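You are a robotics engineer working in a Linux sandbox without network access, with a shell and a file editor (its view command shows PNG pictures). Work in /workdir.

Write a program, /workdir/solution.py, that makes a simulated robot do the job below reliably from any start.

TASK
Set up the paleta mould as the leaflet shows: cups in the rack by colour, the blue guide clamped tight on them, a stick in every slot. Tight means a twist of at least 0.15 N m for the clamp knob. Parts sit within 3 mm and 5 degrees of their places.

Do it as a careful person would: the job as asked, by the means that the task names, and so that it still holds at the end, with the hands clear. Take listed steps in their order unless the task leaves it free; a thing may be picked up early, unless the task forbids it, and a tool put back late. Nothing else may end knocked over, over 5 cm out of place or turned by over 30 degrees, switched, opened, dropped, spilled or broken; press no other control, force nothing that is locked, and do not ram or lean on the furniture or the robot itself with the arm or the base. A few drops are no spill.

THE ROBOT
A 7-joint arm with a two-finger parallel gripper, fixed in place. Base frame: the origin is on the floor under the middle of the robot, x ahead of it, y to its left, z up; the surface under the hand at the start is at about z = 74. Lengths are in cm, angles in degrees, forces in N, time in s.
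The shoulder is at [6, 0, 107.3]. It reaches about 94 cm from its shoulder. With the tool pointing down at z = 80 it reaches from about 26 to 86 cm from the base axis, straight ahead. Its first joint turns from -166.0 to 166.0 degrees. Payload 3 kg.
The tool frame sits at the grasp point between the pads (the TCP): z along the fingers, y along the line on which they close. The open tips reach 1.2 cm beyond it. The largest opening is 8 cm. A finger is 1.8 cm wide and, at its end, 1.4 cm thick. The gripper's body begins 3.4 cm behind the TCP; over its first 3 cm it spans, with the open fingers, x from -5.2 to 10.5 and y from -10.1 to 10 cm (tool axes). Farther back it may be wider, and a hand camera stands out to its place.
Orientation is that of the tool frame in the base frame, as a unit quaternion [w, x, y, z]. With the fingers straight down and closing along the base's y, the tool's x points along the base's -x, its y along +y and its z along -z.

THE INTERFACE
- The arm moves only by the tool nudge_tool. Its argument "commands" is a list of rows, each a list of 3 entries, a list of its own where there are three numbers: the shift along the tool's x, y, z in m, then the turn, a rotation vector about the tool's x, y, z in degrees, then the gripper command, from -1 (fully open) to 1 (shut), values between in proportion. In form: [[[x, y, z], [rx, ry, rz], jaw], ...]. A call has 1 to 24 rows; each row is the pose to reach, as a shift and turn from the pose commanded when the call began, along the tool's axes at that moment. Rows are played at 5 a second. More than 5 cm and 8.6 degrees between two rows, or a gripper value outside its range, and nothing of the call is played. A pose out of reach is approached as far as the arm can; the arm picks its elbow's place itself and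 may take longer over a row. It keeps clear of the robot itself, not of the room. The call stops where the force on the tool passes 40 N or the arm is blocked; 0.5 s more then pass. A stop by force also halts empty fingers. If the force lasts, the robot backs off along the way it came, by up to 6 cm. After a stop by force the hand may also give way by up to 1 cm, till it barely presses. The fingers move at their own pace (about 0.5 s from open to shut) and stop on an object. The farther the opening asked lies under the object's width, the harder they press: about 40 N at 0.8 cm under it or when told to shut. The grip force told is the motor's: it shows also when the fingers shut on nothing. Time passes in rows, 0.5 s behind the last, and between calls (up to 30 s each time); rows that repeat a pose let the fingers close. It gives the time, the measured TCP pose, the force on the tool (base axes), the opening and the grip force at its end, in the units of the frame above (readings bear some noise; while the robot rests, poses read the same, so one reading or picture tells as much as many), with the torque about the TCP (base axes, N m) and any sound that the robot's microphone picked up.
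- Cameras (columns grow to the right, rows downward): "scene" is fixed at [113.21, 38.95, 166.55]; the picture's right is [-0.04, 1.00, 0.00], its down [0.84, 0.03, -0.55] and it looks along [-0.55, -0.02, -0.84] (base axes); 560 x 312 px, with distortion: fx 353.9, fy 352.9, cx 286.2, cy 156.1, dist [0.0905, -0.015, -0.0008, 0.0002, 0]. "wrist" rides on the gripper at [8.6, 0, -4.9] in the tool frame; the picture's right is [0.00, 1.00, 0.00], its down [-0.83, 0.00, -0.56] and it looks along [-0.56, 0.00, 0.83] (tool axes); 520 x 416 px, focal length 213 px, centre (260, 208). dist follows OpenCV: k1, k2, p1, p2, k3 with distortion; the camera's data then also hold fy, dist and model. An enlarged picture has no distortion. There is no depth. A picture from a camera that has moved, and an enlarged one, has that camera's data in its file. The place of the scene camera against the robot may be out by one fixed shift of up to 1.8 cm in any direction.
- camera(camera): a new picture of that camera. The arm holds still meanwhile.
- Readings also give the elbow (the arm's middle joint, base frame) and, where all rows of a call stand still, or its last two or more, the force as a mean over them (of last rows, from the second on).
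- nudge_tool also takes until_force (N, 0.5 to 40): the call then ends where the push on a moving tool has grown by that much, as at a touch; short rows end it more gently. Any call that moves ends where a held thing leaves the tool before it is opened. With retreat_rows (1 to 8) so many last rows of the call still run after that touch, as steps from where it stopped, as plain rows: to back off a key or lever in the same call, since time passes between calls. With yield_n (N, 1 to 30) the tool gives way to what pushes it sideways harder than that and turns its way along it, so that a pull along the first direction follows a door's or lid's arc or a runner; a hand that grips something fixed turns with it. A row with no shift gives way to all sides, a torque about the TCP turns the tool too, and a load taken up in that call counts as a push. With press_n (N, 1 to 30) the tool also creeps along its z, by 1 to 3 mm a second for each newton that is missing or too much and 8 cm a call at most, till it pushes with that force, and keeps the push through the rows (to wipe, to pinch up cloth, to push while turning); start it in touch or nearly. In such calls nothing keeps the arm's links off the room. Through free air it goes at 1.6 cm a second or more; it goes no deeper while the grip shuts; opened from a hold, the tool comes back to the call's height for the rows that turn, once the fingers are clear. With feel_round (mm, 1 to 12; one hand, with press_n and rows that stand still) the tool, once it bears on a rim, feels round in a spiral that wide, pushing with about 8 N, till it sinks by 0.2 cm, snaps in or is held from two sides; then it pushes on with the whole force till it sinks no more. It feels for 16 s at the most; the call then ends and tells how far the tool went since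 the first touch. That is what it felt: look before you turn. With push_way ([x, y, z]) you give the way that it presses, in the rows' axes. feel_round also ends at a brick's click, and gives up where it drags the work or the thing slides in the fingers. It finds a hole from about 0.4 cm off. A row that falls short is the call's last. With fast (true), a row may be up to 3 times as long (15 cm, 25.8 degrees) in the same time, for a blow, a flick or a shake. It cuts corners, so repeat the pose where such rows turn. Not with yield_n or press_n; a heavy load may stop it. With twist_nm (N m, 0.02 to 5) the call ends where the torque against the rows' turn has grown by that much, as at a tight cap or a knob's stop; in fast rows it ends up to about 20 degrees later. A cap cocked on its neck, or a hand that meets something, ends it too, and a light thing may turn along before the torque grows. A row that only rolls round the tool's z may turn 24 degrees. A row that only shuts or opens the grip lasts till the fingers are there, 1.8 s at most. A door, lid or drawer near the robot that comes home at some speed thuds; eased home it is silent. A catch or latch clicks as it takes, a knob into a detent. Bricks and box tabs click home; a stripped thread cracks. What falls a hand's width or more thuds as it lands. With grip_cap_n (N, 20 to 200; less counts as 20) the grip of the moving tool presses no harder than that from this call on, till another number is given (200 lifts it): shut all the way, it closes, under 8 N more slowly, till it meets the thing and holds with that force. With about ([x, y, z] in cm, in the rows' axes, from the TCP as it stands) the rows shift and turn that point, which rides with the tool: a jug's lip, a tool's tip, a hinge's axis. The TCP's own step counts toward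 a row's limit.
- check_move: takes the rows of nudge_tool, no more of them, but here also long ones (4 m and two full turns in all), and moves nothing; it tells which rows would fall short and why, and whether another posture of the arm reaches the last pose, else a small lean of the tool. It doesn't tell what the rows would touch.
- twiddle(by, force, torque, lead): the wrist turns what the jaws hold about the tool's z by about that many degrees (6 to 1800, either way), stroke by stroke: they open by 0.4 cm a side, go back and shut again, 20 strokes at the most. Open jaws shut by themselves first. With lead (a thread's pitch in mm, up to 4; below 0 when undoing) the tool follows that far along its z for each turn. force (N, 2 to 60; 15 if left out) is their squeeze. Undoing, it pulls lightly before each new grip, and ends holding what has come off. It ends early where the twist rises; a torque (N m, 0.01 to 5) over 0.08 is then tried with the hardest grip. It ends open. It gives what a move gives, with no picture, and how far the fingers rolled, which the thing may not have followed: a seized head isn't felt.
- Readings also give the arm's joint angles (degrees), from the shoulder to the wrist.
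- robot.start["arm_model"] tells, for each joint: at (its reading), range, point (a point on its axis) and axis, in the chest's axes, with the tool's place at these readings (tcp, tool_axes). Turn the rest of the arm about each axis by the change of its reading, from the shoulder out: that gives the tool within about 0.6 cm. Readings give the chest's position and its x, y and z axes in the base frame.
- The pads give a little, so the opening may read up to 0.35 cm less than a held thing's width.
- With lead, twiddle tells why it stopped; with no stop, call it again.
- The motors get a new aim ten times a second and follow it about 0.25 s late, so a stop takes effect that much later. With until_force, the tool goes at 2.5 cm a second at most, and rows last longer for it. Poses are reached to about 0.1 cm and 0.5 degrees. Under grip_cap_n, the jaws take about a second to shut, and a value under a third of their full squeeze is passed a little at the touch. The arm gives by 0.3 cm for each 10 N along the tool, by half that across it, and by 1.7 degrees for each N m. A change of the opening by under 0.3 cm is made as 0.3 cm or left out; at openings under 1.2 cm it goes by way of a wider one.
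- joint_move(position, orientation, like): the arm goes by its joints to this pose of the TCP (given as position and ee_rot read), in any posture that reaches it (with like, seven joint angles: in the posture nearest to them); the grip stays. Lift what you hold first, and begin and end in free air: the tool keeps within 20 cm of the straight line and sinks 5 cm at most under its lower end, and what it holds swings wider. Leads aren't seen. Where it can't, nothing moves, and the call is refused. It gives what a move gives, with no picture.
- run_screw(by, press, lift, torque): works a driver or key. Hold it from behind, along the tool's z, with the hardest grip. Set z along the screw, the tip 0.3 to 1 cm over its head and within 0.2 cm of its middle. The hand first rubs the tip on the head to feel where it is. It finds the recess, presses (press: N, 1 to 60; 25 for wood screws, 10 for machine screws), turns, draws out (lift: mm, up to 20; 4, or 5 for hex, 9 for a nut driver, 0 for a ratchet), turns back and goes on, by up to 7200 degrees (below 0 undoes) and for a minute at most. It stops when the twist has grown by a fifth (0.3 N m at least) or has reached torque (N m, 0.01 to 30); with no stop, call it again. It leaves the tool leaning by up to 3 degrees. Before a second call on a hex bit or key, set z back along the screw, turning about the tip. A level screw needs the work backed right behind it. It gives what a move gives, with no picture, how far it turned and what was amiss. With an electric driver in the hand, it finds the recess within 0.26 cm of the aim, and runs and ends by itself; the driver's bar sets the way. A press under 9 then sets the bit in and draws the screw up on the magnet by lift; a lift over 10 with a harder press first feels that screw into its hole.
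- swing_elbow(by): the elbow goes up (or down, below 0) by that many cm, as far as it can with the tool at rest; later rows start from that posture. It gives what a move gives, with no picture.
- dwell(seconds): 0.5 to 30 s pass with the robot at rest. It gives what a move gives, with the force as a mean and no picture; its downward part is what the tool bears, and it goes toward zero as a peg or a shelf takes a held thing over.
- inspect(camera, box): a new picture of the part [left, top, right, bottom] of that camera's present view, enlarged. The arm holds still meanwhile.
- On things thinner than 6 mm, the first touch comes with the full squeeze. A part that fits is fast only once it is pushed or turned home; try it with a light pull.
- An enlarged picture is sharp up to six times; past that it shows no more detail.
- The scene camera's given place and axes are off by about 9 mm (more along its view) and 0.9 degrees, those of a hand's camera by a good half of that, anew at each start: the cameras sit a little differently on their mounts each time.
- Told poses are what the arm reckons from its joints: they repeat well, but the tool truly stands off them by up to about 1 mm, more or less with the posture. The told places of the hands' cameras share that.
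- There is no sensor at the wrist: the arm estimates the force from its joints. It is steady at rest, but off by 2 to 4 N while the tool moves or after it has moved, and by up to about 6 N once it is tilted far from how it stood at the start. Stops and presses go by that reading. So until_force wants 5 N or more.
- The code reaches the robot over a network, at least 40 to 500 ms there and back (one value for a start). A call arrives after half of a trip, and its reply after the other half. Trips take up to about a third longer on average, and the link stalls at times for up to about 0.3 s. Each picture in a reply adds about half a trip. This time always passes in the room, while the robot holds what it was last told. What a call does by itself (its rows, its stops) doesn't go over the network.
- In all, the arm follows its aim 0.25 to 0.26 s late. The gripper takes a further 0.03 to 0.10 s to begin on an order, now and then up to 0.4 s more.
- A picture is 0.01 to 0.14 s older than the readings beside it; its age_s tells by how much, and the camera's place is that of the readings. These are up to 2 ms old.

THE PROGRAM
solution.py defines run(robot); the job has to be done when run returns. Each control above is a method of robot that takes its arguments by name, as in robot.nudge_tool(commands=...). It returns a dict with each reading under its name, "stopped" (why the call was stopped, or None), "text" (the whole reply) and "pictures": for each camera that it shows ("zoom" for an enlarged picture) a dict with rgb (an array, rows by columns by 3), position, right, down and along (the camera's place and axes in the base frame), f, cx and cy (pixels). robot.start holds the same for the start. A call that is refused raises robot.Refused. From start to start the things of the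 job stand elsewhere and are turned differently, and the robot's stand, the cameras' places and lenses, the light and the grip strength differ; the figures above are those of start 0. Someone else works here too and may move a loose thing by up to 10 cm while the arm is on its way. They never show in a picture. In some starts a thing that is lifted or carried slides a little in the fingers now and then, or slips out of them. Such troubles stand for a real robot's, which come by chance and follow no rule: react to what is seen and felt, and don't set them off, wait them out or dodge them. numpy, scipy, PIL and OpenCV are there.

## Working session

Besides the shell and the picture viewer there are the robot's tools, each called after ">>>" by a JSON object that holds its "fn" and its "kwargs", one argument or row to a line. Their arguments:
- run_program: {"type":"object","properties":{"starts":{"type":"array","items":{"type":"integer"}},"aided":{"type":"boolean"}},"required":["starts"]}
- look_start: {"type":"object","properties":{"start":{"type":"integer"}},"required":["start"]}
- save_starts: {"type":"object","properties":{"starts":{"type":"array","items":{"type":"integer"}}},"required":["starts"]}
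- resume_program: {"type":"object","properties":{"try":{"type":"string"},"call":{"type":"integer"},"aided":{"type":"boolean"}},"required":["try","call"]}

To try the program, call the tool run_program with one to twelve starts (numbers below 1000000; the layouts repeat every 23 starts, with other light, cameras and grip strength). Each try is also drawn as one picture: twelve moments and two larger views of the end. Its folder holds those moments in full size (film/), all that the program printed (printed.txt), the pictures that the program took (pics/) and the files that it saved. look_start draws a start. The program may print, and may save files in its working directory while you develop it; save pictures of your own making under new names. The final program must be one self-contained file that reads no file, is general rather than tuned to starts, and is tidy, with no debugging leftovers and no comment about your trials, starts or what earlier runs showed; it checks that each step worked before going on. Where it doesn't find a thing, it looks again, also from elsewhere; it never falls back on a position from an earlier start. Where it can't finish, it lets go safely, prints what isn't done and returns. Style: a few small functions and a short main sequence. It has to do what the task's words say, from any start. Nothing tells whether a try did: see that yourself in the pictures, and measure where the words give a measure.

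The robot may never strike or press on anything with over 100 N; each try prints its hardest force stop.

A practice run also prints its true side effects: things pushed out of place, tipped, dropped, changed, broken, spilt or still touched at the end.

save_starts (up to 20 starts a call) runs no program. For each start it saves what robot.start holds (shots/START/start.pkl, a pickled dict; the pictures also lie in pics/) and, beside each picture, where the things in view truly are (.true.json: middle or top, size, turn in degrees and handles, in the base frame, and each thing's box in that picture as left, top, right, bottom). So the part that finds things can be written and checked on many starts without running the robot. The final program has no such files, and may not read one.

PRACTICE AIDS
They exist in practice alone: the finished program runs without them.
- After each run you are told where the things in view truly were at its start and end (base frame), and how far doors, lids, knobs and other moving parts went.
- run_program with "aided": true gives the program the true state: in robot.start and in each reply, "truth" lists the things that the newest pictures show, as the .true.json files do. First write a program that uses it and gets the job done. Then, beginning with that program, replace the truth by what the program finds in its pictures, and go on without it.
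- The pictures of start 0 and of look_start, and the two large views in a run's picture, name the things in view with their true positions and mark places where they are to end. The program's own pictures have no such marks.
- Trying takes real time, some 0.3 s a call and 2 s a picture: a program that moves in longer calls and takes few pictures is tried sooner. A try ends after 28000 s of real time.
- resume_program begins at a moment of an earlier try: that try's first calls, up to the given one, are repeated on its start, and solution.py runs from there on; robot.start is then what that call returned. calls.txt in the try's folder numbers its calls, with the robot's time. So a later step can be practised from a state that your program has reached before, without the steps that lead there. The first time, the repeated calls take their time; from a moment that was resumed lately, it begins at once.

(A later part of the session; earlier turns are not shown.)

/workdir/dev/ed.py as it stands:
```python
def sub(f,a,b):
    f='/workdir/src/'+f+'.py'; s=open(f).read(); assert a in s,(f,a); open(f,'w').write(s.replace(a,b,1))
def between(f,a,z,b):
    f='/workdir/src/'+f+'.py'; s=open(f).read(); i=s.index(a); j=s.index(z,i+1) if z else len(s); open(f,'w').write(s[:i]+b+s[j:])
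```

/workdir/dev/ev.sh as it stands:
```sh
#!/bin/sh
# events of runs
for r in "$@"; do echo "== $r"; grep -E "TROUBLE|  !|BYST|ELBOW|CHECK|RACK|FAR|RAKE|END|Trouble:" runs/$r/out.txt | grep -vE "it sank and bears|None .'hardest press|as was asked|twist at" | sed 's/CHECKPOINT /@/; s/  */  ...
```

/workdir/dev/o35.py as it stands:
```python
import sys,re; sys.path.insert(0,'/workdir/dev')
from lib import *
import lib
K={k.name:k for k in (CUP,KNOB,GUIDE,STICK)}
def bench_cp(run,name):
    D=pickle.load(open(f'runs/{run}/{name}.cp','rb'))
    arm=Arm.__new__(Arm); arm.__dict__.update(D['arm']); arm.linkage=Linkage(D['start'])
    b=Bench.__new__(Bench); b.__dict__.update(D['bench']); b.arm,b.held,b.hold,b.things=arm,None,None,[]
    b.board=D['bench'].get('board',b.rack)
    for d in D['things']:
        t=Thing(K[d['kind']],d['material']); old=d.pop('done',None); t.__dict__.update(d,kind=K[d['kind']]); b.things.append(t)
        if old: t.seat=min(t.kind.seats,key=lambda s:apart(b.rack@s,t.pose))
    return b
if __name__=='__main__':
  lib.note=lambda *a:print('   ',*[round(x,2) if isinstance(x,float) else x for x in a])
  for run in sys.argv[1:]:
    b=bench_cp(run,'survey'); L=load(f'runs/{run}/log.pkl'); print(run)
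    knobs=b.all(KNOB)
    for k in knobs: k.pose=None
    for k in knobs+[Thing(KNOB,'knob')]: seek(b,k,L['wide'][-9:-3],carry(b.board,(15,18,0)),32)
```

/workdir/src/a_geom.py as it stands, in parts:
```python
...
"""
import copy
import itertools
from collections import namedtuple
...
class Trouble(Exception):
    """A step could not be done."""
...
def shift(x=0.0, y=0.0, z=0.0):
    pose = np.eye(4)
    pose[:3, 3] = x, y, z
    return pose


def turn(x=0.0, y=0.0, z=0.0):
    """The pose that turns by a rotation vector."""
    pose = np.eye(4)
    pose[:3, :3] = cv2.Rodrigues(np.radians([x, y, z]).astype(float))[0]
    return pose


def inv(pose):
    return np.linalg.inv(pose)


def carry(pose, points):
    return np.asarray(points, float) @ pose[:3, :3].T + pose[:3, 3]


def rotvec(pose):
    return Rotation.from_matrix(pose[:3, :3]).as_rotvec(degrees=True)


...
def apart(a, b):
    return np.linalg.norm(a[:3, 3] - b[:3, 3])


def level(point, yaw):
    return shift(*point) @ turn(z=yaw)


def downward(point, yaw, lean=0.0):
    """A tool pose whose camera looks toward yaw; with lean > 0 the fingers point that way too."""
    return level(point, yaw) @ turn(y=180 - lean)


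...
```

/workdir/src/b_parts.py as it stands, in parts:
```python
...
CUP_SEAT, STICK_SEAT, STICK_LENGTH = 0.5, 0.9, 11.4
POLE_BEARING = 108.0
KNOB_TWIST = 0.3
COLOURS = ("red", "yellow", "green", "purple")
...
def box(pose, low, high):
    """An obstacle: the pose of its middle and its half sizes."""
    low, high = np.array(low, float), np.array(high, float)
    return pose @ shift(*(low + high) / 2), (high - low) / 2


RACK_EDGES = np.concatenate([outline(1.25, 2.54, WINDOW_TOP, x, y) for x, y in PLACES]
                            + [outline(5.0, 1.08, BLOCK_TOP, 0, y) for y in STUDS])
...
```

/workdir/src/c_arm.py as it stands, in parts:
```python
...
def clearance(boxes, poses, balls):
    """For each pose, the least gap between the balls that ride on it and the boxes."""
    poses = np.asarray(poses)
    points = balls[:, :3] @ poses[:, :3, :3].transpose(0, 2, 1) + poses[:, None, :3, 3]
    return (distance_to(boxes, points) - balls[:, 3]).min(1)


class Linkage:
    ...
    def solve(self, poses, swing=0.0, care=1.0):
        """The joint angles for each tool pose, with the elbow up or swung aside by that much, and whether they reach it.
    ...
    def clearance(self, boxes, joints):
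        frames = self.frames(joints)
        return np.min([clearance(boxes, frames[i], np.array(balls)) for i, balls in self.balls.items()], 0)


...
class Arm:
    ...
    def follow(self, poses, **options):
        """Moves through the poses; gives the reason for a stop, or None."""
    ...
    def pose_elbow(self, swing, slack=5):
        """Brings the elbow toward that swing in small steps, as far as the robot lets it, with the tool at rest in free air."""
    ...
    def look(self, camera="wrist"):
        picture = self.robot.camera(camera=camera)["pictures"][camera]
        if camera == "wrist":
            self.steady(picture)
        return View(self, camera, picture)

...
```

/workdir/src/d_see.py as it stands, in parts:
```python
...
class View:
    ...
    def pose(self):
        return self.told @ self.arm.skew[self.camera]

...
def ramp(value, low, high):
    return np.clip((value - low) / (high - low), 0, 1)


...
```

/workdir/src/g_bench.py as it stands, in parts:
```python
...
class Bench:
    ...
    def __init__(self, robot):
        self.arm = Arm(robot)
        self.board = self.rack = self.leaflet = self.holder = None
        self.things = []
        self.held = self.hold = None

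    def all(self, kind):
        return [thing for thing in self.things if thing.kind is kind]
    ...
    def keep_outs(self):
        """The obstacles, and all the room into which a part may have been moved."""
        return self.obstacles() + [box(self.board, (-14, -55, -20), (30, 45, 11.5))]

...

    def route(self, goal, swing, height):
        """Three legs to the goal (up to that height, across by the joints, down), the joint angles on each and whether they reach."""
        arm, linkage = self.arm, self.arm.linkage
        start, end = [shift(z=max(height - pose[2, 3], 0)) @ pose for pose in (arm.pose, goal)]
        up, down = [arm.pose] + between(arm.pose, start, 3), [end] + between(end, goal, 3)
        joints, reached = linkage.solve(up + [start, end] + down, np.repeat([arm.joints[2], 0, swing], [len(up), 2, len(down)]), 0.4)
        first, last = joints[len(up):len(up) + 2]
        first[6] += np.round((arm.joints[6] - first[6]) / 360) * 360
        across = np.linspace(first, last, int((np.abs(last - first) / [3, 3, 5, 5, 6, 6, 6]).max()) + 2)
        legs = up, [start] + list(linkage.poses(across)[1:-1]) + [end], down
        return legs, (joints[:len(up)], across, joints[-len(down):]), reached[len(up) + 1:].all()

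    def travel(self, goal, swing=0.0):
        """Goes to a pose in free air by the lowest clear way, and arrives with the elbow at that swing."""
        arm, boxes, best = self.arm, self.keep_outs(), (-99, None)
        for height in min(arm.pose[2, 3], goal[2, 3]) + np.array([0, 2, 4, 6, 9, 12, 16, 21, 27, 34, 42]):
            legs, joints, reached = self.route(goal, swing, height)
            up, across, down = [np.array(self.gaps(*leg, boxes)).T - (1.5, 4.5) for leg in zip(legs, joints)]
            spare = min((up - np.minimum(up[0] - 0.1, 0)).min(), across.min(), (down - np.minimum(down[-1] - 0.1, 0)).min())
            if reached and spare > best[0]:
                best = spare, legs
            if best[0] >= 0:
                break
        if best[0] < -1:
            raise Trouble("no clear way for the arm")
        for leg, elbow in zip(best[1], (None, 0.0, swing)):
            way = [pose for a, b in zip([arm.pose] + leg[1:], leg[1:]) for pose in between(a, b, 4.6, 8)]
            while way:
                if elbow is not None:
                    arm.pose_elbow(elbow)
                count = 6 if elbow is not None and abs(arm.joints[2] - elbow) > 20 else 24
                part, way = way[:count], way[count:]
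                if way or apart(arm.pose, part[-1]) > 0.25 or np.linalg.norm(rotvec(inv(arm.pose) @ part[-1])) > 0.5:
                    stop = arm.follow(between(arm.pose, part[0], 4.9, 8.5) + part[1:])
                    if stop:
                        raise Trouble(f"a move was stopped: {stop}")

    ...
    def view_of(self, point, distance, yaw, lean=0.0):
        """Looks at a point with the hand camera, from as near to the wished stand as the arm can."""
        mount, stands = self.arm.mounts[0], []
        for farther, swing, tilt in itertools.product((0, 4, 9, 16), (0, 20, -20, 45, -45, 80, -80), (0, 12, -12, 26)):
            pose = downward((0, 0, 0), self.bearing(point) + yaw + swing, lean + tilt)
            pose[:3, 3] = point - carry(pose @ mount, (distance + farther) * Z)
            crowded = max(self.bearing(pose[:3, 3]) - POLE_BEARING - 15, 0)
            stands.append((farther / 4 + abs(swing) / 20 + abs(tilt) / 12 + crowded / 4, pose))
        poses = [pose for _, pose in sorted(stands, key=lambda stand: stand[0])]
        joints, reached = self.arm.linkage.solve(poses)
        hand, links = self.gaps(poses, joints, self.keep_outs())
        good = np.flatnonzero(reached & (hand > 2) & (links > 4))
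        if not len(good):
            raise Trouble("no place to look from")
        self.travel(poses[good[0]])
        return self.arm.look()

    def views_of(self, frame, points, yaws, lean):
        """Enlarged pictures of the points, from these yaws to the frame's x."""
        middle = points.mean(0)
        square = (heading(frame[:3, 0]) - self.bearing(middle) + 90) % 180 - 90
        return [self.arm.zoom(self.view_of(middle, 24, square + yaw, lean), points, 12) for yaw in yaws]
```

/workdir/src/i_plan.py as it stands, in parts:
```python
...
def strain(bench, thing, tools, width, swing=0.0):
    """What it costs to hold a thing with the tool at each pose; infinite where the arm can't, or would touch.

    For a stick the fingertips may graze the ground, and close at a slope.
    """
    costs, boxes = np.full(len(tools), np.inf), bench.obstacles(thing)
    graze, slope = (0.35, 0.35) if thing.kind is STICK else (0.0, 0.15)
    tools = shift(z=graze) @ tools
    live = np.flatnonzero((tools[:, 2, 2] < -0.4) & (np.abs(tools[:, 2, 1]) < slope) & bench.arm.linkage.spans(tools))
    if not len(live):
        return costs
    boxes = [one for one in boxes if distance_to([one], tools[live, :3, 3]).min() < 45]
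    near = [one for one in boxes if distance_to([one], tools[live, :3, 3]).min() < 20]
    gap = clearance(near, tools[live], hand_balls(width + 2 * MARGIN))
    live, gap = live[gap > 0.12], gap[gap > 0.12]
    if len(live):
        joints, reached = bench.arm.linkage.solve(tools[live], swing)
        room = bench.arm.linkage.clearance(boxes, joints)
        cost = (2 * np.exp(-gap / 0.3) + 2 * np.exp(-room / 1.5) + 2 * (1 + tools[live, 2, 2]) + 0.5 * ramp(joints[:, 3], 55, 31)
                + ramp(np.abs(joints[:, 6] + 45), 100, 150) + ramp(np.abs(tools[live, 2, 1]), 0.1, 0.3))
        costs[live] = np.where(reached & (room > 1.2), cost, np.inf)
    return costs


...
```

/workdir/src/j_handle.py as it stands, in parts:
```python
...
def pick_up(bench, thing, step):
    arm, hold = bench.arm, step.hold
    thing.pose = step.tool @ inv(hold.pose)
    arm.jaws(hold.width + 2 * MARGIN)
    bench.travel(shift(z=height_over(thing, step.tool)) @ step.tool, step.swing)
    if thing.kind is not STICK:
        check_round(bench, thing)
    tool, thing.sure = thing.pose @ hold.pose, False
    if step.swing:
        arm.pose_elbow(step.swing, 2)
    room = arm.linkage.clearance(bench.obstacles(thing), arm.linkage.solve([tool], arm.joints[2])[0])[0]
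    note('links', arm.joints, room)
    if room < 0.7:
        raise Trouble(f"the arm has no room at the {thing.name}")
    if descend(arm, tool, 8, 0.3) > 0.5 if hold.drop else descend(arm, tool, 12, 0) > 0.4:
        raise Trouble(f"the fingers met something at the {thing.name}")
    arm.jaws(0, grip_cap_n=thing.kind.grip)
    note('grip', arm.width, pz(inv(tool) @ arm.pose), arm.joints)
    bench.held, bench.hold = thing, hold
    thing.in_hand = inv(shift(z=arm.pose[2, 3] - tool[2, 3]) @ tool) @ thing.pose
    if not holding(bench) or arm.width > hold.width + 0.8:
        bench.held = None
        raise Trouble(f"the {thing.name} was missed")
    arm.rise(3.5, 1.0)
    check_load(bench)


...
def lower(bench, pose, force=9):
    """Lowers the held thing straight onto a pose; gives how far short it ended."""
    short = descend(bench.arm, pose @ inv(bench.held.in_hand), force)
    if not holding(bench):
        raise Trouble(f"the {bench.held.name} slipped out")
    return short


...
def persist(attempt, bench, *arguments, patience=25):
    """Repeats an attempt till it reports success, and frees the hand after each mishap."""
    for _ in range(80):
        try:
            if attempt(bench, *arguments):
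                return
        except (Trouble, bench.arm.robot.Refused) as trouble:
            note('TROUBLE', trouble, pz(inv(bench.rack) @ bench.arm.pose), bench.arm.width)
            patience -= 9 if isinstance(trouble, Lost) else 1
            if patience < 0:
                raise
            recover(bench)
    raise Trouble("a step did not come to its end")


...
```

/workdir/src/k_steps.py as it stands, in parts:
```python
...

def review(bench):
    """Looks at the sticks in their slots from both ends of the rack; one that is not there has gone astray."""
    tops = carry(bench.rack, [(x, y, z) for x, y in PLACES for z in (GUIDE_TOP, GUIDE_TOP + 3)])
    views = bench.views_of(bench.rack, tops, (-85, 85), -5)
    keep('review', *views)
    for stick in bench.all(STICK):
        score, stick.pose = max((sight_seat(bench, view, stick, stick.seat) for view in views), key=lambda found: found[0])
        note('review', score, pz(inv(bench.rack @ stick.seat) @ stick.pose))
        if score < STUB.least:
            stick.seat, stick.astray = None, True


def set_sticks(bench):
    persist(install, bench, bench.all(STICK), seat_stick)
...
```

```bash
cd /workdir && cp -r src src_bak2 && grep -n "def ramp" -A4 src/*.py && cat dev/dbg.py && python3 - <<'E'
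import sys; sys.path.insert(0,'dev')
from ed import *
sub('b_parts','POLE_BEARING = 108.0\n','')
sub('b_parts','RACK_EDGES = ','POLE, POLE_BEARING = box(level((-15.5, 16.5, 0), 25), (-2, -2, 70), (2, 2, 170)), 108.0\nRACK_EDGES = ')
sub('g_bench','''        self.held = self.hold = None
''','''        self.held = self.hold = None
        self.aim, self.snags = self.arm.pose, []
''')
sub('g_bench','''    def route(self''','''    def snagged(self, poses):
        """For each tool pose, how often a step that aimed near it has gone wrong."""
        return sum((np.linalg.norm(poses[:, :2, 3] - snag[:2, 3], axis=1) < 2.5)
                   & (np.linalg.norm(poses[:, :3, :3] - snag[:3, :3], axis=(1, 2)) < 0.3) for snag in self.snags)

    def dodge(self, poses, swing):
        """That swing of the elbow, or as much more as keeps it off the robot's own pole at these poses and a little lower."""
        linkage, poses = self.arm.linkage, np.concatenate([poses, shift(z=-6) @ poses])
        while swing < 40 and linkage.clearance([POLE], linkage.solve(poses, swing)[0]).min() < 2.5:
            swing += 10
        return swing

    def route(self''')
sub('g_bench','''        arm, boxes, best = self.arm, self.keep_outs(), (-99, None)
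''','''        arm, boxes, best, self.aim = self.arm, self.keep_outs(), (-99, None), goal
''')
between('g_bench','''            while way:
''','''                part, way = way''','''            while way:
                count = 24
                if elbow is not None:
                    count = 6 if self.dodge([arm.pose] + way[:24], elbow) != elbow else 24
                    arm.pose_elbow(self.dodge([arm.pose] + way[:count], elbow))
                    count = 6 if abs(arm.joints[2] - elbow) > 20 else count
''')
between('g_bench','''        good = np.flatnonzero''','''
    def views_of''','''        for good in np.flatnonzero(reached & (hand > 2) & (links > 4))[:12:3]:
            with contextlib.suppress(Trouble):
                self.travel(poses[good])
                return self.arm.look()
        raise Trouble("no place to look from")
''')
sub('a_geom','import copy\n','import contextlib\nimport copy\n')
sub('i_plan','''ramp(np.abs(tools[live, 2, 1]), 0.1, 0.3))''','''ramp(np.abs(tools[live, 2, 1]), 0.1, 0.3)
                + 2 * ramp(joints[:, 5], 15, 0) + 0.5 * bench.snagged(tools[live]))''')
sub('j_handle','''            if patience < 0:
                raise
''','''            if patience < 0:
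                raise
            bench.snags.append(bench.aim)
''')
sub('k_steps','''            stick.seat, stick.astray = None, True

''','''            stick.seat, stick.astray = None, True
    return True

''')
sub('k_steps','''    review(bench)
''','''    persist(review, bench, patience=2)
''')
E
sed -n '/def travel/,/def hidden/p' src/g_bench.py
```

```text
src/d_see.py:72:def ramp(value, low, high):
src/d_see.py-73-    return np.clip((value - low) / (high - low), 0, 1)
src/d_see.py-74-
src/d_see.py-75-
src/d_see.py-76-def tints(rgb, focal):


def pz(P): return np.r_[P[:3,3],rotvec(P)].round(2)
OUT, START, LOG, BLOB = [], [], {}, None
def note(*a):
    if OUT:
        print('[%d]' % OUT[1].n, *[round(float(x), 2) if isinstance(x, (float, np.floating)) else x for x in a], file=OUT[0], flush=True)
def keep(name, *views):
    LOG.setdefault(name, []).extend(dict({k: x for k, x in v.__dict__.items() if k not in ('arm', 'tints')}, n=OUT[1].n, held=(B[0].held.kind.name, B[0].held.material, B[0].held.in_hand) if B[0].held else None) for v in views)

ROUTINE = ('stopped', 't', 'position', 'force', 'mean force', 'wrist_torque', 'width', 'grip_force', 'fingers rolled', 'strokes', 'pictures', 'text', 'truth', 'chest', 'elbow', 'joint', 'ee_rot', 'taken', 'stops so far', 'hardest press')
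class Counted:
    def __init__(self, robot): self.r, self.n, self.truth, self.truths, self.joints = robot, 0, None, [(0, robot.start.get('truth') or [])], []
    def __getattr__(self, k):
        f = getattr(self.r, k)
        if not callable(f) or k == 'Refused': return f
        def g(**kw):
            self.n += 1
            r = f(**kw)
            if r.get('truth') and k in ('inspect', 'camera'): self.truth = r['truth']; self.truths.append((self.n, r['truth']))
            if 'joint angles' in r: self.joints.append((self.n, k, r['t'], r['position'], r['joint angles'], r['elbow'], r['width']))
            extra = {x: r[x] for x in r if not x.startswith(ROUTINE) and 'times; it has' not in x and not (k == 'swing_elbow' and 'out of reach' in x)}
            stop = r.get('stopped')
            if extra or (stop and 'as was asked' not in stop and 'twist at' not in stop): note('  !', k, 't=%.1f' % r.get('t', 0), stop and stop[:90], str(extra)[:200], r.get('position'), r.get('joint angles'), r.get('width'))
            return r
        return g

def dump(bench):
    import pickle
    arm = bench.arm
    pickle.dump(dict(LOG, truths=OUT[1].truths, joints=OUT[1].joints, skew=arm.skew, gain=arm.gain, mounts=arm.mounts, rack=bench.rack, board=getattr(bench, 'board', None), leaflet=bench.leaflet, holder=bench.holder,
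                     things=[(t.kind.name, t.material, t.pose, t.done) for t in bench.things]), open('log.pkl', 'wb'))

B = []
def debug_run(robot, job):
    import traceback, time, resource
    np.set_printoptions(suppress=True, linewidth=200, precision=2)
    robot = Counted(robot)
    OUT[:] = [open('out.txt', 'w'), robot]
    START[:] = [robot.start]
    LOG.clear()
    bench = restore(robot, BLOB) if BLOB and robot.start.get('t', 1) > 0 else Bench(robot)
    B[:] = [bench]
    try:
        job(bench)
        note('END cpu', time.process_time(), 'MB', resource.getrusage(resource.RUSAGE_SELF).ru_maxrss // 1024)
    except Exception as e:
        note(traceback.format_exc()[-900:]); checkpoint(bench, 'fail')
        print('EXC', repr(e)[:150])
    finally:
        dump(bench)

def checkpoint(bench, name):
    import pickle
    arm = bench.arm
    pickle.dump(dict(n=OUT[1].n, held=bench.things.index(bench.held) if bench.held else None, start={k: v for k, v in START[0].items() if k != 'pictures'},
                     arm={k: v for k, v in arm.__dict__.items() if k not in ('robot', 'linkage')},
                     bench={k: v for k, v in bench.__dict__.items() if k not in ('arm', 'things', 'views', 'log', 'held', 'hold')},
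                     things=[dict(t.__dict__, kind=t.kind.name) for t in bench.things]), open(name + '.cp', 'wb'))
    note('CHECKPOINT', name)

def restore(robot, blob):
    import pickle, base64
    D = pickle.loads(base64.b64decode(blob))
    START[:] = [D['start']]
    kinds = {k.name: k for k in (CUP, KNOB, GUIDE, STICK)}
    arm = Arm.__new__(Arm); arm.__dict__.update(D['arm']); arm.robot = robot; arm.linkage = Linkage(D['start'])
    bench = Bench.__new__(Bench); bench.board = D['bench']['rack']; bench.__dict__.update(D['bench']); bench.arm, bench.held, bench.hold, bench.views = arm, None, None, []
    bench.things = []
    for d in D['things']:
        t = Thing(kinds[d['kind']], d['material']); old = d.pop('done', None); t.__dict__.update(d, kind=kinds[d['kind']]); bench.things.append(t)
        if t.kind is STICK: t.material = 'stick'
        if old: t.seat = min(t.kind.seats, key=lambda s: apart(bench.rack @ s, t.pose))
    robot.n = D['n']
    return bench
    def travel(self, goal, swing=0.0):
        """Goes to a pose in free air by the lowest clear way, and arrives with the elbow at that swing."""
        arm, boxes, best, self.aim = self.arm, self.keep_outs(), (-99, None), goal
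        for height in min(arm.pose[2, 3], goal[2, 3]) + np.array([0, 2, 4, 6, 9, 12, 16, 21, 27, 34, 42]):
            legs, joints, reached = self.route(goal, swing, height)
            up, across, down = [np.array(self.gaps(*leg, boxes)).T - (1.5, 4.5) for leg in zip(legs, joints)]
            spare = min((up - np.minimum(up[0] - 0.1, 0)).min(), across.min(), (down - np.minimum(down[-1] - 0.1, 0)).min())
            if reached and spare > best[0]:
                best = spare, legs
            if best[0] >= 0:
                break
        if best[0] < -1:
            raise Trouble("no clear way for the arm")
        for leg, elbow in zip(best[1], (None, 0.0, swing)):
            way = [pose for a, b in zip([arm.pose] + leg[1:], leg[1:]) for pose in between(a, b, 4.6, 8)]
            while way:
                count = 24
                if elbow is not None:
                    count = 6 if self.dodge([arm.pose] + way[:24], elbow) != elbow else 24
                    arm.pose_elbow(self.dodge([arm.pose] + way[:count], elbow))
                    count = 6 if abs(arm.joints[2] - elbow) > 20 else count
                part, way = way[:count], way[count:]
                if way or apart(arm.pose, part[-1]) > 0.25 or np.linalg.norm(rotvec(inv(arm.pose) @ part[-1])) > 0.5:
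                    stop = arm.follow(between(arm.pose, part[0], 4.9, 8.5) + part[1:])
                    if stop:
                        raise Trouble(f"a move was stopped: {stop}")

    def hidden(self, view, thing):
```

```bash
cd /workdir && python3 - <<'E'
import sys; sys.path.insert(0,'dev')
from ed import *
between('g_bench','''            way = [pose for a, b in zip([arm.pose] + leg''','''
    def hidden''','''            self.go(leg, elbow)

    def go(self, leg, elbow):
        """Follows one leg of a route, in short parts while the elbow has to change."""
        arm = self.arm
        way = [pose for a, b in zip([arm.pose] + leg[1:], leg[1:]) for pose in between(a, b, 4.6, 8)]
        while way:
            count = 24
            if elbow is not None:
                near_pole = self.dodge([arm.pose] + way[:24], elbow) != elbow
                arm.pose_elbow(self.dodge([arm.pose] + way[:6], elbow) if near_pole else elbow)
                count = 6 if near_pole or abs(arm.joints[2] - elbow) > 20 else 24
            part, way = way[:count], way[count:]
            if way or apart(arm.pose, part[-1]) > 0.25 or np.linalg.norm(rotvec(inv(arm.pose) @ part[-1])) > 0.5:
                stop = arm.follow(between(arm.pose, part[0], 4.9, 8.5) + part[1:])
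                if stop:
                    raise Trouble(f"a move was stopped: {stop}")
''')
sub('j_handle','arm.pose_elbow(step.swing, 2)','arm.pose_elbow(bench.dodge([tool], step.swing), 2)')
E
sed -i 's/bench = Bench.__new__(Bench); bench.board/bench = Bench.__new__(Bench); bench.aim, bench.snags = arm.pose, []; bench.board/' dev/dbg.py
sed -i 's/b=Bench.__new__(Bench); b.__dict__/b=Bench.__new__(Bench); b.aim,b.snags=arm.pose,[]; b.__dict__/' dev/o35.py
cat > /tmp/t1.py <<'E'
import sys,time; sys.path.insert(0,'/workdir/dev')
from o35 import *
b=bench_cp('043_start61','survey')
for br in (90,100,105,110,115,120,125,130,135):
    print(br,[b.dodge([downward(b.arm.linkage.shoulder*(1,1,0)+carry(turn(z=br),(r,0,z)),br)],0) for z in (82,100) for r in (40,50,60,70,78)])
t=time.time(); b.dodge([b.arm.pose]*25,0); print(time.time()-t)
print(b.snagged(np.array([b.arm.pose]*2))); b.snags=[b.arm.pose]*2; print(b.snagged(np.array([b.arm.pose,b.arm.pose@turn(z=11),b.arm.pose@turn(z=13)])))
E
python3 /tmp/t1.py; ls runs/043_start56; W=150 dev/ev.sh 043_start56 | head -40
```

```text
90 [0, 0, 0, 0, 0, 0, 0, 0, 0, 0]
100 [0, 0, 0, 0, 0, 0, 0, 0, 0, 0]
105 [0, 0, 0, 0, 0, 0, 0, 0, 0, 0]
110 [10, 10, 10, 10, 0, 40, 0, 10, 10, 10]
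115 [40, 20, 20, 20, 20, 40, 40, 20, 20, 30]
120 [40, 30, 20, 30, 30, 40, 40, 30, 30, 40]
125 [40, 30, 30, 30, 40, 40, 40, 40, 40, 40]
130 [40, 40, 40, 40, 40, 40, 40, 40, 40, 40]
135 [40, 40, 40, 40, 40, 40, 40, 40, 40, 40]
0.012178897857666016
0
[2 2 0]
calls.txt
fail.cp
film
film.png
gather.cp
log.pkl
out.txt
pics
printed.txt
solution.py
survey.cp
== 043_start56
 [35] @survey
[53] ELBOW refused [108.2 37.4 12. 86.5 -8.6 56.1 4.7](x2)
[58] ELBOW refused [112.9 62.6 15. 45. -23.1 81.6 -47.2] [60] @gather
[62] ELBOW refused [112.9 62.7 15. 45. -23. 81.6 -46.9]
[304] ! nudge_tool t=447.0 stopped in row 14: the held thing left the tool; the commanded pose is now the measured on {'heard': 'thud'} [39.07, 67.84,
[304] TROUBLE a move was stopped: stopped in row 14: the held thing left the tool; the commanded pose is now the measured one [ 10.88 -33.07 23.01 -95
[333] TROUBLE no clear way for the arm [ 3.04 -27.78 15.02 45.06 -162.28 4.55] 6.2(x25)
<run_path>.Trouble: no clear way for the arm [358] @fail
```

```bash
cd /workdir && dev/mk t7
```

```text
(no output)
```

>>> {"fn": "run_program", "kwargs": {
  "starts": [56,84,86,79],
  "aided": true
}}

```text
start 56: the program ran to its end; ended at 1394 s after 794 calls; force stops 0; side effects: none; picture: runs/044_start56/film.png
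truly, at the start (base frame, cm): red paleta cup middle [33.5, 60.5, 79.6], turned -180.0 degrees; paleta stick middle [-17.5, 62.3, 80.9], turned 180.0 degrees; red paleta cup middle [43.0, 76.4, 79.6], turned -179.0 degrees; paleta stick middle [-17.5, 56.3, 80.9], turned 180.0 degrees; yellow paleta cup middle [27.7, 55.0, 79.6], turned 98.0 degrees; paleta stick middle [-21.7, 62.3, 80.9], turned 180.0 degrees; yellow paleta cup middle [28.2, 67.9, 79.6], turned 77.0 degrees; paleta stick middle [-21.7, 56.3, 80.9], turned 180.0 degrees; green paleta cup middle [34.5, 78.2, 79.6], turned 177.0 degrees; paleta stick middle [-25.9, 62.3, 80.9], turned 180.0 degrees; green paleta cup middle [36.7, 50.5, 79.6], turned -121.0 degrees; paleta stick middle [-25.9, 56.3, 80.9], turned 180.0 degrees; purple paleta cup middle [25.5, 60.5, 79.6], turned -180.0 degrees; paleta stick middle [-30.1, 62.3, 80.9], turned 180.0 degrees; purple paleta cup middle [44.2, 58.7, 79.6], turned 97.0 degrees; paleta stick middle [-30.1, 56.3, 80.9], turned 180.0 degrees
truly, at the end (base frame, cm): red paleta cup middle [15.3, 59.5, 80.1], turned 180.0 degrees; paleta stick middle [-3.1, 59.7, 81.8], turned -180.0 degrees; red paleta cup middle [15.4, 54.4, 80.1], turned -1.0 degrees; paleta stick middle [3.0, 59.7, 81.8], turned 180.0 degrees; yellow paleta cup middle [9.1, 54.3, 80.1], turned 180.0 degrees; paleta stick middle [9.4, 59.6, 81.8], turned 179.0 degrees; yellow paleta cup middle [9.1, 59.6, 80.1], turned -180.0 degrees; paleta stick middle [3.1, 54.4, 81.8], turned 179.0 degrees; green paleta cup middle [3.0, 59.5, 80.1], turned 0.0 degrees; paleta stick middle [15.6, 59.6, 81.8], turned 180.0 degrees; green paleta cup middle [2.9, 54.4, 80.1], turned 0.0 degrees; paleta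 stick middle [9.2, 54.4, 81.8], turned 180.0 degrees; purple paleta cup middle [-3.3, 54.3, 80.1], turned 180.0 degrees; paleta stick middle [15.5, 54.4, 81.8], turned 180.0 degrees; purple paleta cup middle [-3.3, 59.6, 80.1], turned 180.0 degrees; paleta stick middle [-3.1, 54.5, 81.8], turned 180.0 degrees

start 84: the program ran to its end; ended at 69 s after 130 calls; force stops 0; side effects: none; picture: runs/044_start84/film.png
truly, at the start (base frame, cm): red paleta cup middle [35.0, 62.0, 79.6], turned -58.0 degrees; paleta stick middle [-17.5, 62.3, 80.9], turned -180.0 degrees; red paleta cup middle [41.7, 76.3, 79.6], turned 178.0 degrees; paleta stick middle [-17.5, 56.3, 80.9], turned -180.0 degrees; yellow paleta cup middle [28.5, 49.7, 79.6], turned 136.0 degrees; paleta stick middle [-21.7, 62.3, 80.9], turned -180.0 degrees; yellow paleta cup middle [28.8, 75.3, 79.6], turned 52.0 degrees; paleta stick middle [-21.7, 56.3, 80.9], turned -180.0 degrees; green paleta cup middle [35.7, 71.9, 79.6], turned -94.0 degrees; paleta stick middle [-25.9, 62.3, 80.9], turned -180.0 degrees; green paleta cup middle [43.8, 49.8, 79.6], turned -133.0 degrees; paleta stick middle [-25.9, 56.3, 80.9], turned -180.0 degrees; purple paleta cup middle [25.5, 60.5, 79.6], turned -180.0 degrees; paleta stick middle [-30.1, 62.3, 80.9], turned -180.0 degrees; purple paleta cup middle [42.7, 65.3, 79.6], turned 29.0 degrees; paleta stick middle [-30.1, 56.3, 80.9], turned -180.0 degrees
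truly, at the end (base frame, cm): red paleta cup middle [35.0, 62.0, 79.6], turned -58.0 degrees; paleta stick middle [-17.5, 62.3, 80.9], turned -180.0 degrees; red paleta cup middle [41.7, 76.3, 79.6], turned 178.0 degrees; paleta stick middle [-17.5, 56.3, 80.9], turned -180.0 degrees; yellow paleta cup middle [28.5, 49.7, 79.6], turned 136.0 degrees; paleta stick middle [-21.7, 62.3, 80.9], turned -180.0 degrees; yellow paleta cup middle [28.8, 75.3, 79.6], turned 52.0 degrees; paleta stick middle [-21.7, 56.3, 80.9], turned -180.0 degrees; green paleta cup middle [35.7, 71.9, 79.6], turned -94.0 degrees; paleta stick middle [-25.9, 62.3, 80.9], turned -180.0 degrees; green paleta cup middle [43.8, 49.8, 79.6], turned -133.0 degrees; paleta stick middle [-25.9, 56.3, 80.9], turned -180.0 degrees; purple paleta cup middle [25.5, 60.5, 79.6], turned -180.0 degrees; paleta stick middle [-30.1, 62.3, 80.9], turned -180.0 degrees; purple paleta cup middle [42.7, 65.3, 79.6], turned 29.0 degrees; paleta stick middle [-30.1, 56.3, 80.9], turned -180.0 degrees
EXC Trouble('the rack was not found')

start 86: the program ran to its end; ended at 1538 s after 736 calls; force stops 0; side effects: none; picture: runs/044_start86/film.png
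truly, at the start (base frame, cm): red paleta cup middle [39.1, 56.1, 79.6], turned -32.0 degrees; paleta stick middle [-12.5, 62.3, 80.9], turned 180.0 degrees; red paleta cup middle [47.4, 67.2, 79.6], turned -79.0 degrees; paleta stick middle [-12.5, 56.3, 80.9], turned 180.0 degrees; yellow paleta cup middle [30.0, 51.1, 79.6], turned 63.0 degrees; paleta stick middle [-16.7, 62.3, 80.9], turned 180.0 degrees; yellow paleta cup middle [34.0, 71.4, 79.6], turned 58.0 degrees; paleta stick middle [-16.7, 56.3, 80.9], turned 180.0 degrees; green paleta cup middle [43.8, 74.8, 79.6], turned -39.0 degrees; paleta stick middle [-20.9, 62.3, 80.9], turned 180.0 degrees; green paleta cup middle [52.7, 52.0, 78.4], turned -95.0 degrees; paleta stick middle [-20.9, 56.3, 80.9], turned 180.0 degrees; purple paleta cup middle [30.5, 60.5, 79.6], turned -180.0 degrees; paleta stick middle [-25.1, 62.3, 80.9], turned 180.0 degrees; purple paleta cup middle [46.5, 60.5, 79.6], turned -180.0 degrees; paleta stick middle [-25.1, 56.3, 80.9], turned 180.0 degrees
truly, at the end (base frame, cm): red paleta cup middle [20.3, 54.4, 80.1], turned 0.0 degrees; paleta stick middle [14.2, 54.3, 81.8], turned 180.0 degrees; red paleta cup middle [20.2, 59.5, 80.1], turned 0.0 degrees; paleta stick middle [20.4, 59.5, 81.8], turned 180.0 degrees; yellow paleta cup middle [14.1, 54.3, 80.1], turned -180.0 degrees; paleta stick middle [8.0, 54.3, 81.8], turned 180.0 degrees; yellow paleta cup middle [14.1, 59.5, 80.1], turned 180.0 degrees; paleta stick middle [14.2, 59.5, 81.8], turned 180.0 degrees; green paleta cup middle [7.8, 59.6, 80.1], turned 180.0 degrees; paleta stick middle [8.0, 59.6, 81.8], turned 180.0 degrees; green paleta cup middle [8.0, 54.4, 80.1], turned 0.0 degrees; paleta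 stick middle [1.8, 59.6, 81.8], turned 180.0 degrees; purple paleta cup middle [1.6, 54.4, 80.1], turned 180.0 degrees; paleta stick middle [1.8, 54.4, 81.8], turned 180.0 degrees; purple paleta cup middle [1.6, 59.5, 80.1], turned 180.0 degrees; paleta stick middle [20.4, 54.3, 81.8], turned 180.0 degrees

start 79: the program ran to its end; ended at 1627 s after 778 calls; force stops 0; side effects: none; picture: runs/044_start79/film.png
truly, at the start (base frame, cm): red paleta cup middle [33.5, 60.5, 79.6], turned -180.0 degrees; paleta stick middle [-17.5, 62.3, 80.9], turned 180.0 degrees; red paleta cup middle [43.0, 76.4, 79.6], turned -179.0 degrees; paleta stick middle [-17.5, 56.3, 80.9], turned 180.0 degrees; yellow paleta cup middle [27.7, 55.0, 79.6], turned 98.0 degrees; paleta stick middle [-21.7, 62.3, 80.9], turned 180.0 degrees; yellow paleta cup middle [28.2, 67.9, 79.6], turned 77.0 degrees; paleta stick middle [-21.7, 56.3, 80.9], turned 180.0 degrees; green paleta cup middle [34.5, 78.2, 79.6], turned 177.0 degrees; paleta stick middle [-25.9, 62.3, 80.9], turned 180.0 degrees; green paleta cup middle [36.7, 50.5, 79.6], turned -121.0 degrees; paleta stick middle [-25.9, 56.3, 80.9], turned 180.0 degrees; purple paleta cup middle [25.5, 60.5, 79.6], turned -180.0 degrees; paleta stick middle [-30.1, 62.3, 80.9], turned 180.0 degrees; purple paleta cup middle [44.2, 58.7, 79.6], turned 97.0 degrees; paleta stick middle [-30.1, 56.3, 80.9], turned 180.0 degrees
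truly, at the end (base frame, cm): red paleta cup middle [15.3, 54.2, 80.1], turned 180.0 degrees; paleta stick middle [9.3, 59.5, 81.8], turned -180.0 degrees; red paleta cup middle [15.4, 59.5, 80.1], turned 0.0 degrees; paleta stick middle [15.6, 59.4, 81.8], turned -180.0 degrees; yellow paleta cup middle [9.1, 54.3, 80.1], turned -180.0 degrees; paleta stick middle [9.3, 54.3, 81.8], turned 180.0 degrees; yellow paleta cup middle [9.2, 59.5, 80.1], turned 180.0 degrees; paleta stick middle [-3.2, 59.4, 81.8], turned -180.0 degrees; green paleta cup middle [2.9, 54.2, 80.1], turned 0.0 degrees; paleta stick middle [3.0, 54.2, 81.8], turned 180.0 degrees; green paleta cup middle [3.0, 59.5, 80.1], turned 0.0 degrees; paleta stick middle [-3.0, 54.2, 81.8], turned 180.0 degrees; purple paleta cup middle [-3.3, 59.5, 80.1], turned 180.0 degrees; paleta stick middle [15.5, 54.1, 81.8], turned 180.0 degrees; purple paleta cup middle [-3.2, 54.3, 80.1], turned 180.0 degrees; paleta stick middle [3.2, 59.4, 81.8], turned 180.0 degrees
```

```bash
cd /workdir && W=130 dev/ev.sh 044_start56 044_start86 044_start79; cat runs/044_start84/out.txt | cut -c1-220 | head -50
```

```text
== 044_start56
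 [39] @survey [68] @gather [351] @cups [382] @guide [493] @knobs [783] @sticks
[794] END cpu 101.2 MB 428
== 044_start86
 [34] @survey [59] @gather [314] @cups [345] @guide [458] @knobs [718] @sticks
[736] END cpu 98.32 MB 430
== 044_start79
 [39] @survey [67] @gather [341] @cups [372] @guide [480] @knobs [754] @sticks
[778] END cpu 102.02 MB 430
[3] ELBOW refused [ 57.5 -44.   46.2 131.2  30.3  83.6  90.6]
[5] ELBOW refused [  9.  -79.9  60.6 122.7  64.5 108.4  33.1]
[7] ELBOW refused [ -4.3 -80.3  69.4 118.9  71.  103.    0.6]
[8]   ! nudge_tool t=8.8 None {'out of reach, approached as far as the arm can': "row 2 (row 2: the arm would meet the robot's body; short by 2.0 cm and 4.0 degrees)"} [-1.35, 52.06, 104.83] [-5.9, -79.7, 71.2, 118.8, 71
[9] ELBOW refused [ -5.9 -79.7  71.2 118.8  71.9 100.7  -4.8]
[10]   ! nudge_tool t=9.7 None {'out of reach, approached as far as the arm can': "row 1 (row 1: the arm would meet the robot's body; short by 3.0 cm and 7.0 degrees)"} [-1.38, 52.06, 104.82] [-5.9, -79.7, 71.2, 118.8, 7
[11] ELBOW refused [ -5.9 -79.7  71.2 118.8  71.9 100.7  -4.7]
[12]   ! nudge_tool t=10.6 None {'out of reach, approached as far as the arm can': "row 1 (row 1: the arm would meet the robot's body; short by 3.5 cm and 8.0 degrees)"} [-1.38, 52.06, 104.82] [-5.9, -79.7, 71.2, 118.8, 
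[15] ELBOW refused [ -5.9 -79.7  71.2 118.8  71.9 100.7  -4.7]
[16]   ! nudge_tool t=12.1 None {'out of reach, approached as far as the arm can': "row 1 (row 1: the arm would meet the robot's body; short by 1.3 cm and 5.0 degrees)"} [-1.38, 52.06, 104.82] [-5.9, -79.7, 71.2, 118.8, 
[17] ELBOW refused [ -5.9 -79.7  71.2 118.8  71.9 100.7  -4.7]
[18]   ! nudge_tool t=13.0 None {'out of reach, approached as far as the arm can': "row 1 (row 1: the arm would meet the robot's body; short by 2.4 cm and 8.0 degrees)"} [-1.38, 52.06, 104.82] [-5.9, -79.7, 71.2, 118.8, 
[19] ELBOW refused [ -5.9 -79.7  71.2 118.8  71.9 100.7  -4.7]
[20]   ! nudge_tool t=13.9 None {'out of reach, approached as far as the arm can': "row 1 (row 1: the arm would meet the robot's body; short by 2.3 cm and 8.0 degrees)"} [-1.38, 52.06, 104.82] [-5.9, -79.7, 71.2, 118.8, 
[21] ELBOW refused [ -5.9 -79.7  71.2 118.8  71.9 100.7  -4.7]
[22]   ! nudge_tool t=14.7 None {'out of reach, approached as far as the arm can': "row 1 (row 1: the arm would meet the robot's body; short by 2.3 cm and 8.0 degrees)"} [-1.38, 52.06, 104.82] [-5.9, -79.7, 71.2, 118.8, 
[23] ELBOW refused [ -5.9 -79.7  71.2 118.8  71.9 100.7  -4.7]
[24]   ! nudge_tool t=15.6 None {'out of reach, approached as far as the arm can': "row 1 (row 1: the arm would meet the robot's body; short by 2.3 cm and 8.0 degrees)"} [-1.38, 52.06, 104.83] [-5.9, -79.7, 71.2, 118.8, 
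[27] ELBOW refused [ -5.9 -79.7  71.2 118.8  71.9 100.7  -4.7]
[28]   ! nudge_tool t=17.2 None {'out of reach, approached as far as the arm can': "row 1 (row 1: the arm would meet the robot's body; short by 1.5 cm and 3.0 degrees)"} [-1.47, 52.14, 104.72] [-5.9, -79.7, 71.4, 118.7, 
[29] ELBOW refused [ -5.9 -79.7  71.4 118.7  72.  100.6  -4.6]
[30]   ! nudge_tool t=18.1 None {'out of reach, approached as far as the arm can': "row 1 (row 1: the arm would meet the robot's body; short by 3.8 cm and 7.0 degrees)"} [-1.47, 52.14, 104.72] [-5.9, -79.7, 71.4, 118.7, 
[31] ELBOW refused [ -5.9 -79.7  71.4 118.7  72.  100.6  -4.6]
[32]   ! nudge_tool t=18.9 None {'out of reach, approached as far as the arm can': "row 1 (row 1: the arm would meet the robot's body; short by 4.4 cm and 8.0 degrees)"} [-1.47, 52.14, 104.72] [-5.9, -79.7, 71.4, 118.7, 
[35] ELBOW refused [ -5.9 -79.7  71.4 118.7  72.  100.6  -4.6]
[36]   ! nudge_tool t=20.5 None {'out of reach, approached as far as the arm can': "row 1 (row 1: the arm would meet the robot's body; short by 1.4 cm and 3.0 degrees)"} [-1.47, 52.14, 104.72] [-5.9, -79.7, 71.4, 118.7, 
[37] ELBOW refused [ -5.9 -79.7  71.4 118.7  72.  100.6  -4.6]
[38]   ! nudge_tool t=21.4 None {'out of reach, approached as far as the arm can': "row 1 (row 1: the arm would meet the robot's body; short by 3.1 cm and 7.0 degrees)"} [-1.47, 52.14, 104.72] [-5.9, -79.7, 71.4, 118.7, 
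[39] ELBOW refused [ -5.9 -79.7  71.4 118.7  72.  100.6  -4.6]
[40]   ! nudge_tool t=22.3 None {'out of reach, approached as far as the arm can': "row 1 (row 1: the arm would meet the robot's body; short by 3.1 cm and 8.0 degrees)"} [-1.47, 52.14, 104.72] [-5.9, -79.7, 71.4, 118.7, 
[43] ELBOW refused [ -5.9 -79.7  71.4 118.7  72.  100.6  -4.6]
[44]   ! nudge_tool t=23.8 None {'out of reach, approached as far as the arm can': "row 1 (row 1: the arm would meet the robot's body; short by 1.9 cm and 1.0 degrees)"} [-1.47, 52.14, 104.72] [-5.9, -79.7, 71.4, 118.7, 
[45] ELBOW refused [ -5.9 -79.7  71.4 118.7  72.  100.6  -4.6]
[46]   ! nudge_tool t=24.7 None {'out of reach, approached as far as the arm can': "row 1 (row 1: the arm would meet the robot's body; short by 4.5 cm and 1.0 degrees)"} [-1.47, 52.14, 104.72] [-5.9, -79.7, 71.4, 118.7, 
[47] ELBOW refused [ -5.9 -79.7  71.4 118.7  72.  100.6  -4.6]
[48]   ! nudge_tool t=25.6 None {'out of reach, approached as far as the arm can': "row 1 (row 1: the arm would meet the robot's body; short by 3.8 cm and 1.0 degrees)"} [-1.47, 52.14, 104.72] [-5.9, -79.7, 71.4, 118.7, 
[51] ELBOW refused [ -5.9 -79.7  71.4 118.7  72.  100.6  -4.6]
[52]   ! nudge_tool t=27.2 None {'out of reach, approached as far as the arm can': "row 1 (row 1: the arm would meet the robot's body; short by 1.0 cm and 6.0 degrees)"} [-1.47, 52.14, 104.72] [-5.9, -79.7, 71.4, 118.7, 
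[53] ELBOW refused [ -5.9 -79.7  71.4 118.7  72.  100.6  -4.6]
[54]   ! nudge_tool t=28.1 None {'out of reach, approached as far as the arm can': "row 1 (row 1: the arm would meet the robot's body; short by 1.3 cm and 8.0 degrees)"} [-1.47, 52.14, 104.72] [-5.9, -79.7, 71.4, 118.7, 
[55] ELBOW refused [ -5.9 -79.7  71.4 118.7  72.  100.6  -4.6]
[56]   ! nudge_tool t=29.0 None {'out of reach, approached as far as the arm can': "row 1 (row 1: the arm would meet the robot's body; short by 1.4 cm and 8.0 degrees)"} [-1.47, 52.14, 104.72] [-5.9, -79.7, 71.4, 118.7, 
[57] ELBOW refused [ -5.9 -79.7  71.4 118.7  72.  100.6  -4.6]
[58]   ! nudge_tool t=29.9 None {'out of reach, approached as far as the arm can': "row 1 (row 1: the arm would meet the robot's body; short by 1.2 cm and 8.0 degrees)"} [-1.47, 52.14, 104.72] [-5.9, -79.7, 71.4, 118.7, 
[59] ELBOW refused [ -5.9 -79.7  71.4 118.7  72.  100.6  -4.6]
[60]   ! nudge_tool t=30.8 None {'out of reach, approached as far as the arm can': "row 1 (row 1: the arm would meet the robot's body; short by 1.2 cm and 8.0 degrees)"} [-1.47, 52.14, 104.72] [-5.9, -79.7, 71.4, 118.7, 
[63] ELBOW refused [ -5.9 -79.7  71.4 118.7  72.  100.6  -4.6]
[64]   ! nudge_tool t=32.4 None {'out of reach, approached as far as the arm can': "row 1 (row 1: the arm would meet the robot's body; short by 2.2 cm and 4.0 degrees)"} [-1.47, 52.14, 104.72] [-5.9, -79.7, 71.4, 118.7, 
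[65] ELBOW refused [ -5.9 -79.7  71.4 118.7  72.  100.6  -4.6]
[66]   ! nudge_tool t=33.4 None {'out of reach, approached as far as the arm can': "row 1 (row 1: the arm would meet the robot's body; short by 3.9 cm and 7.0 degrees)"} [-1.47, 52.14, 104.72] [-5.9, -79.7, 71.4, 118.7, 
```

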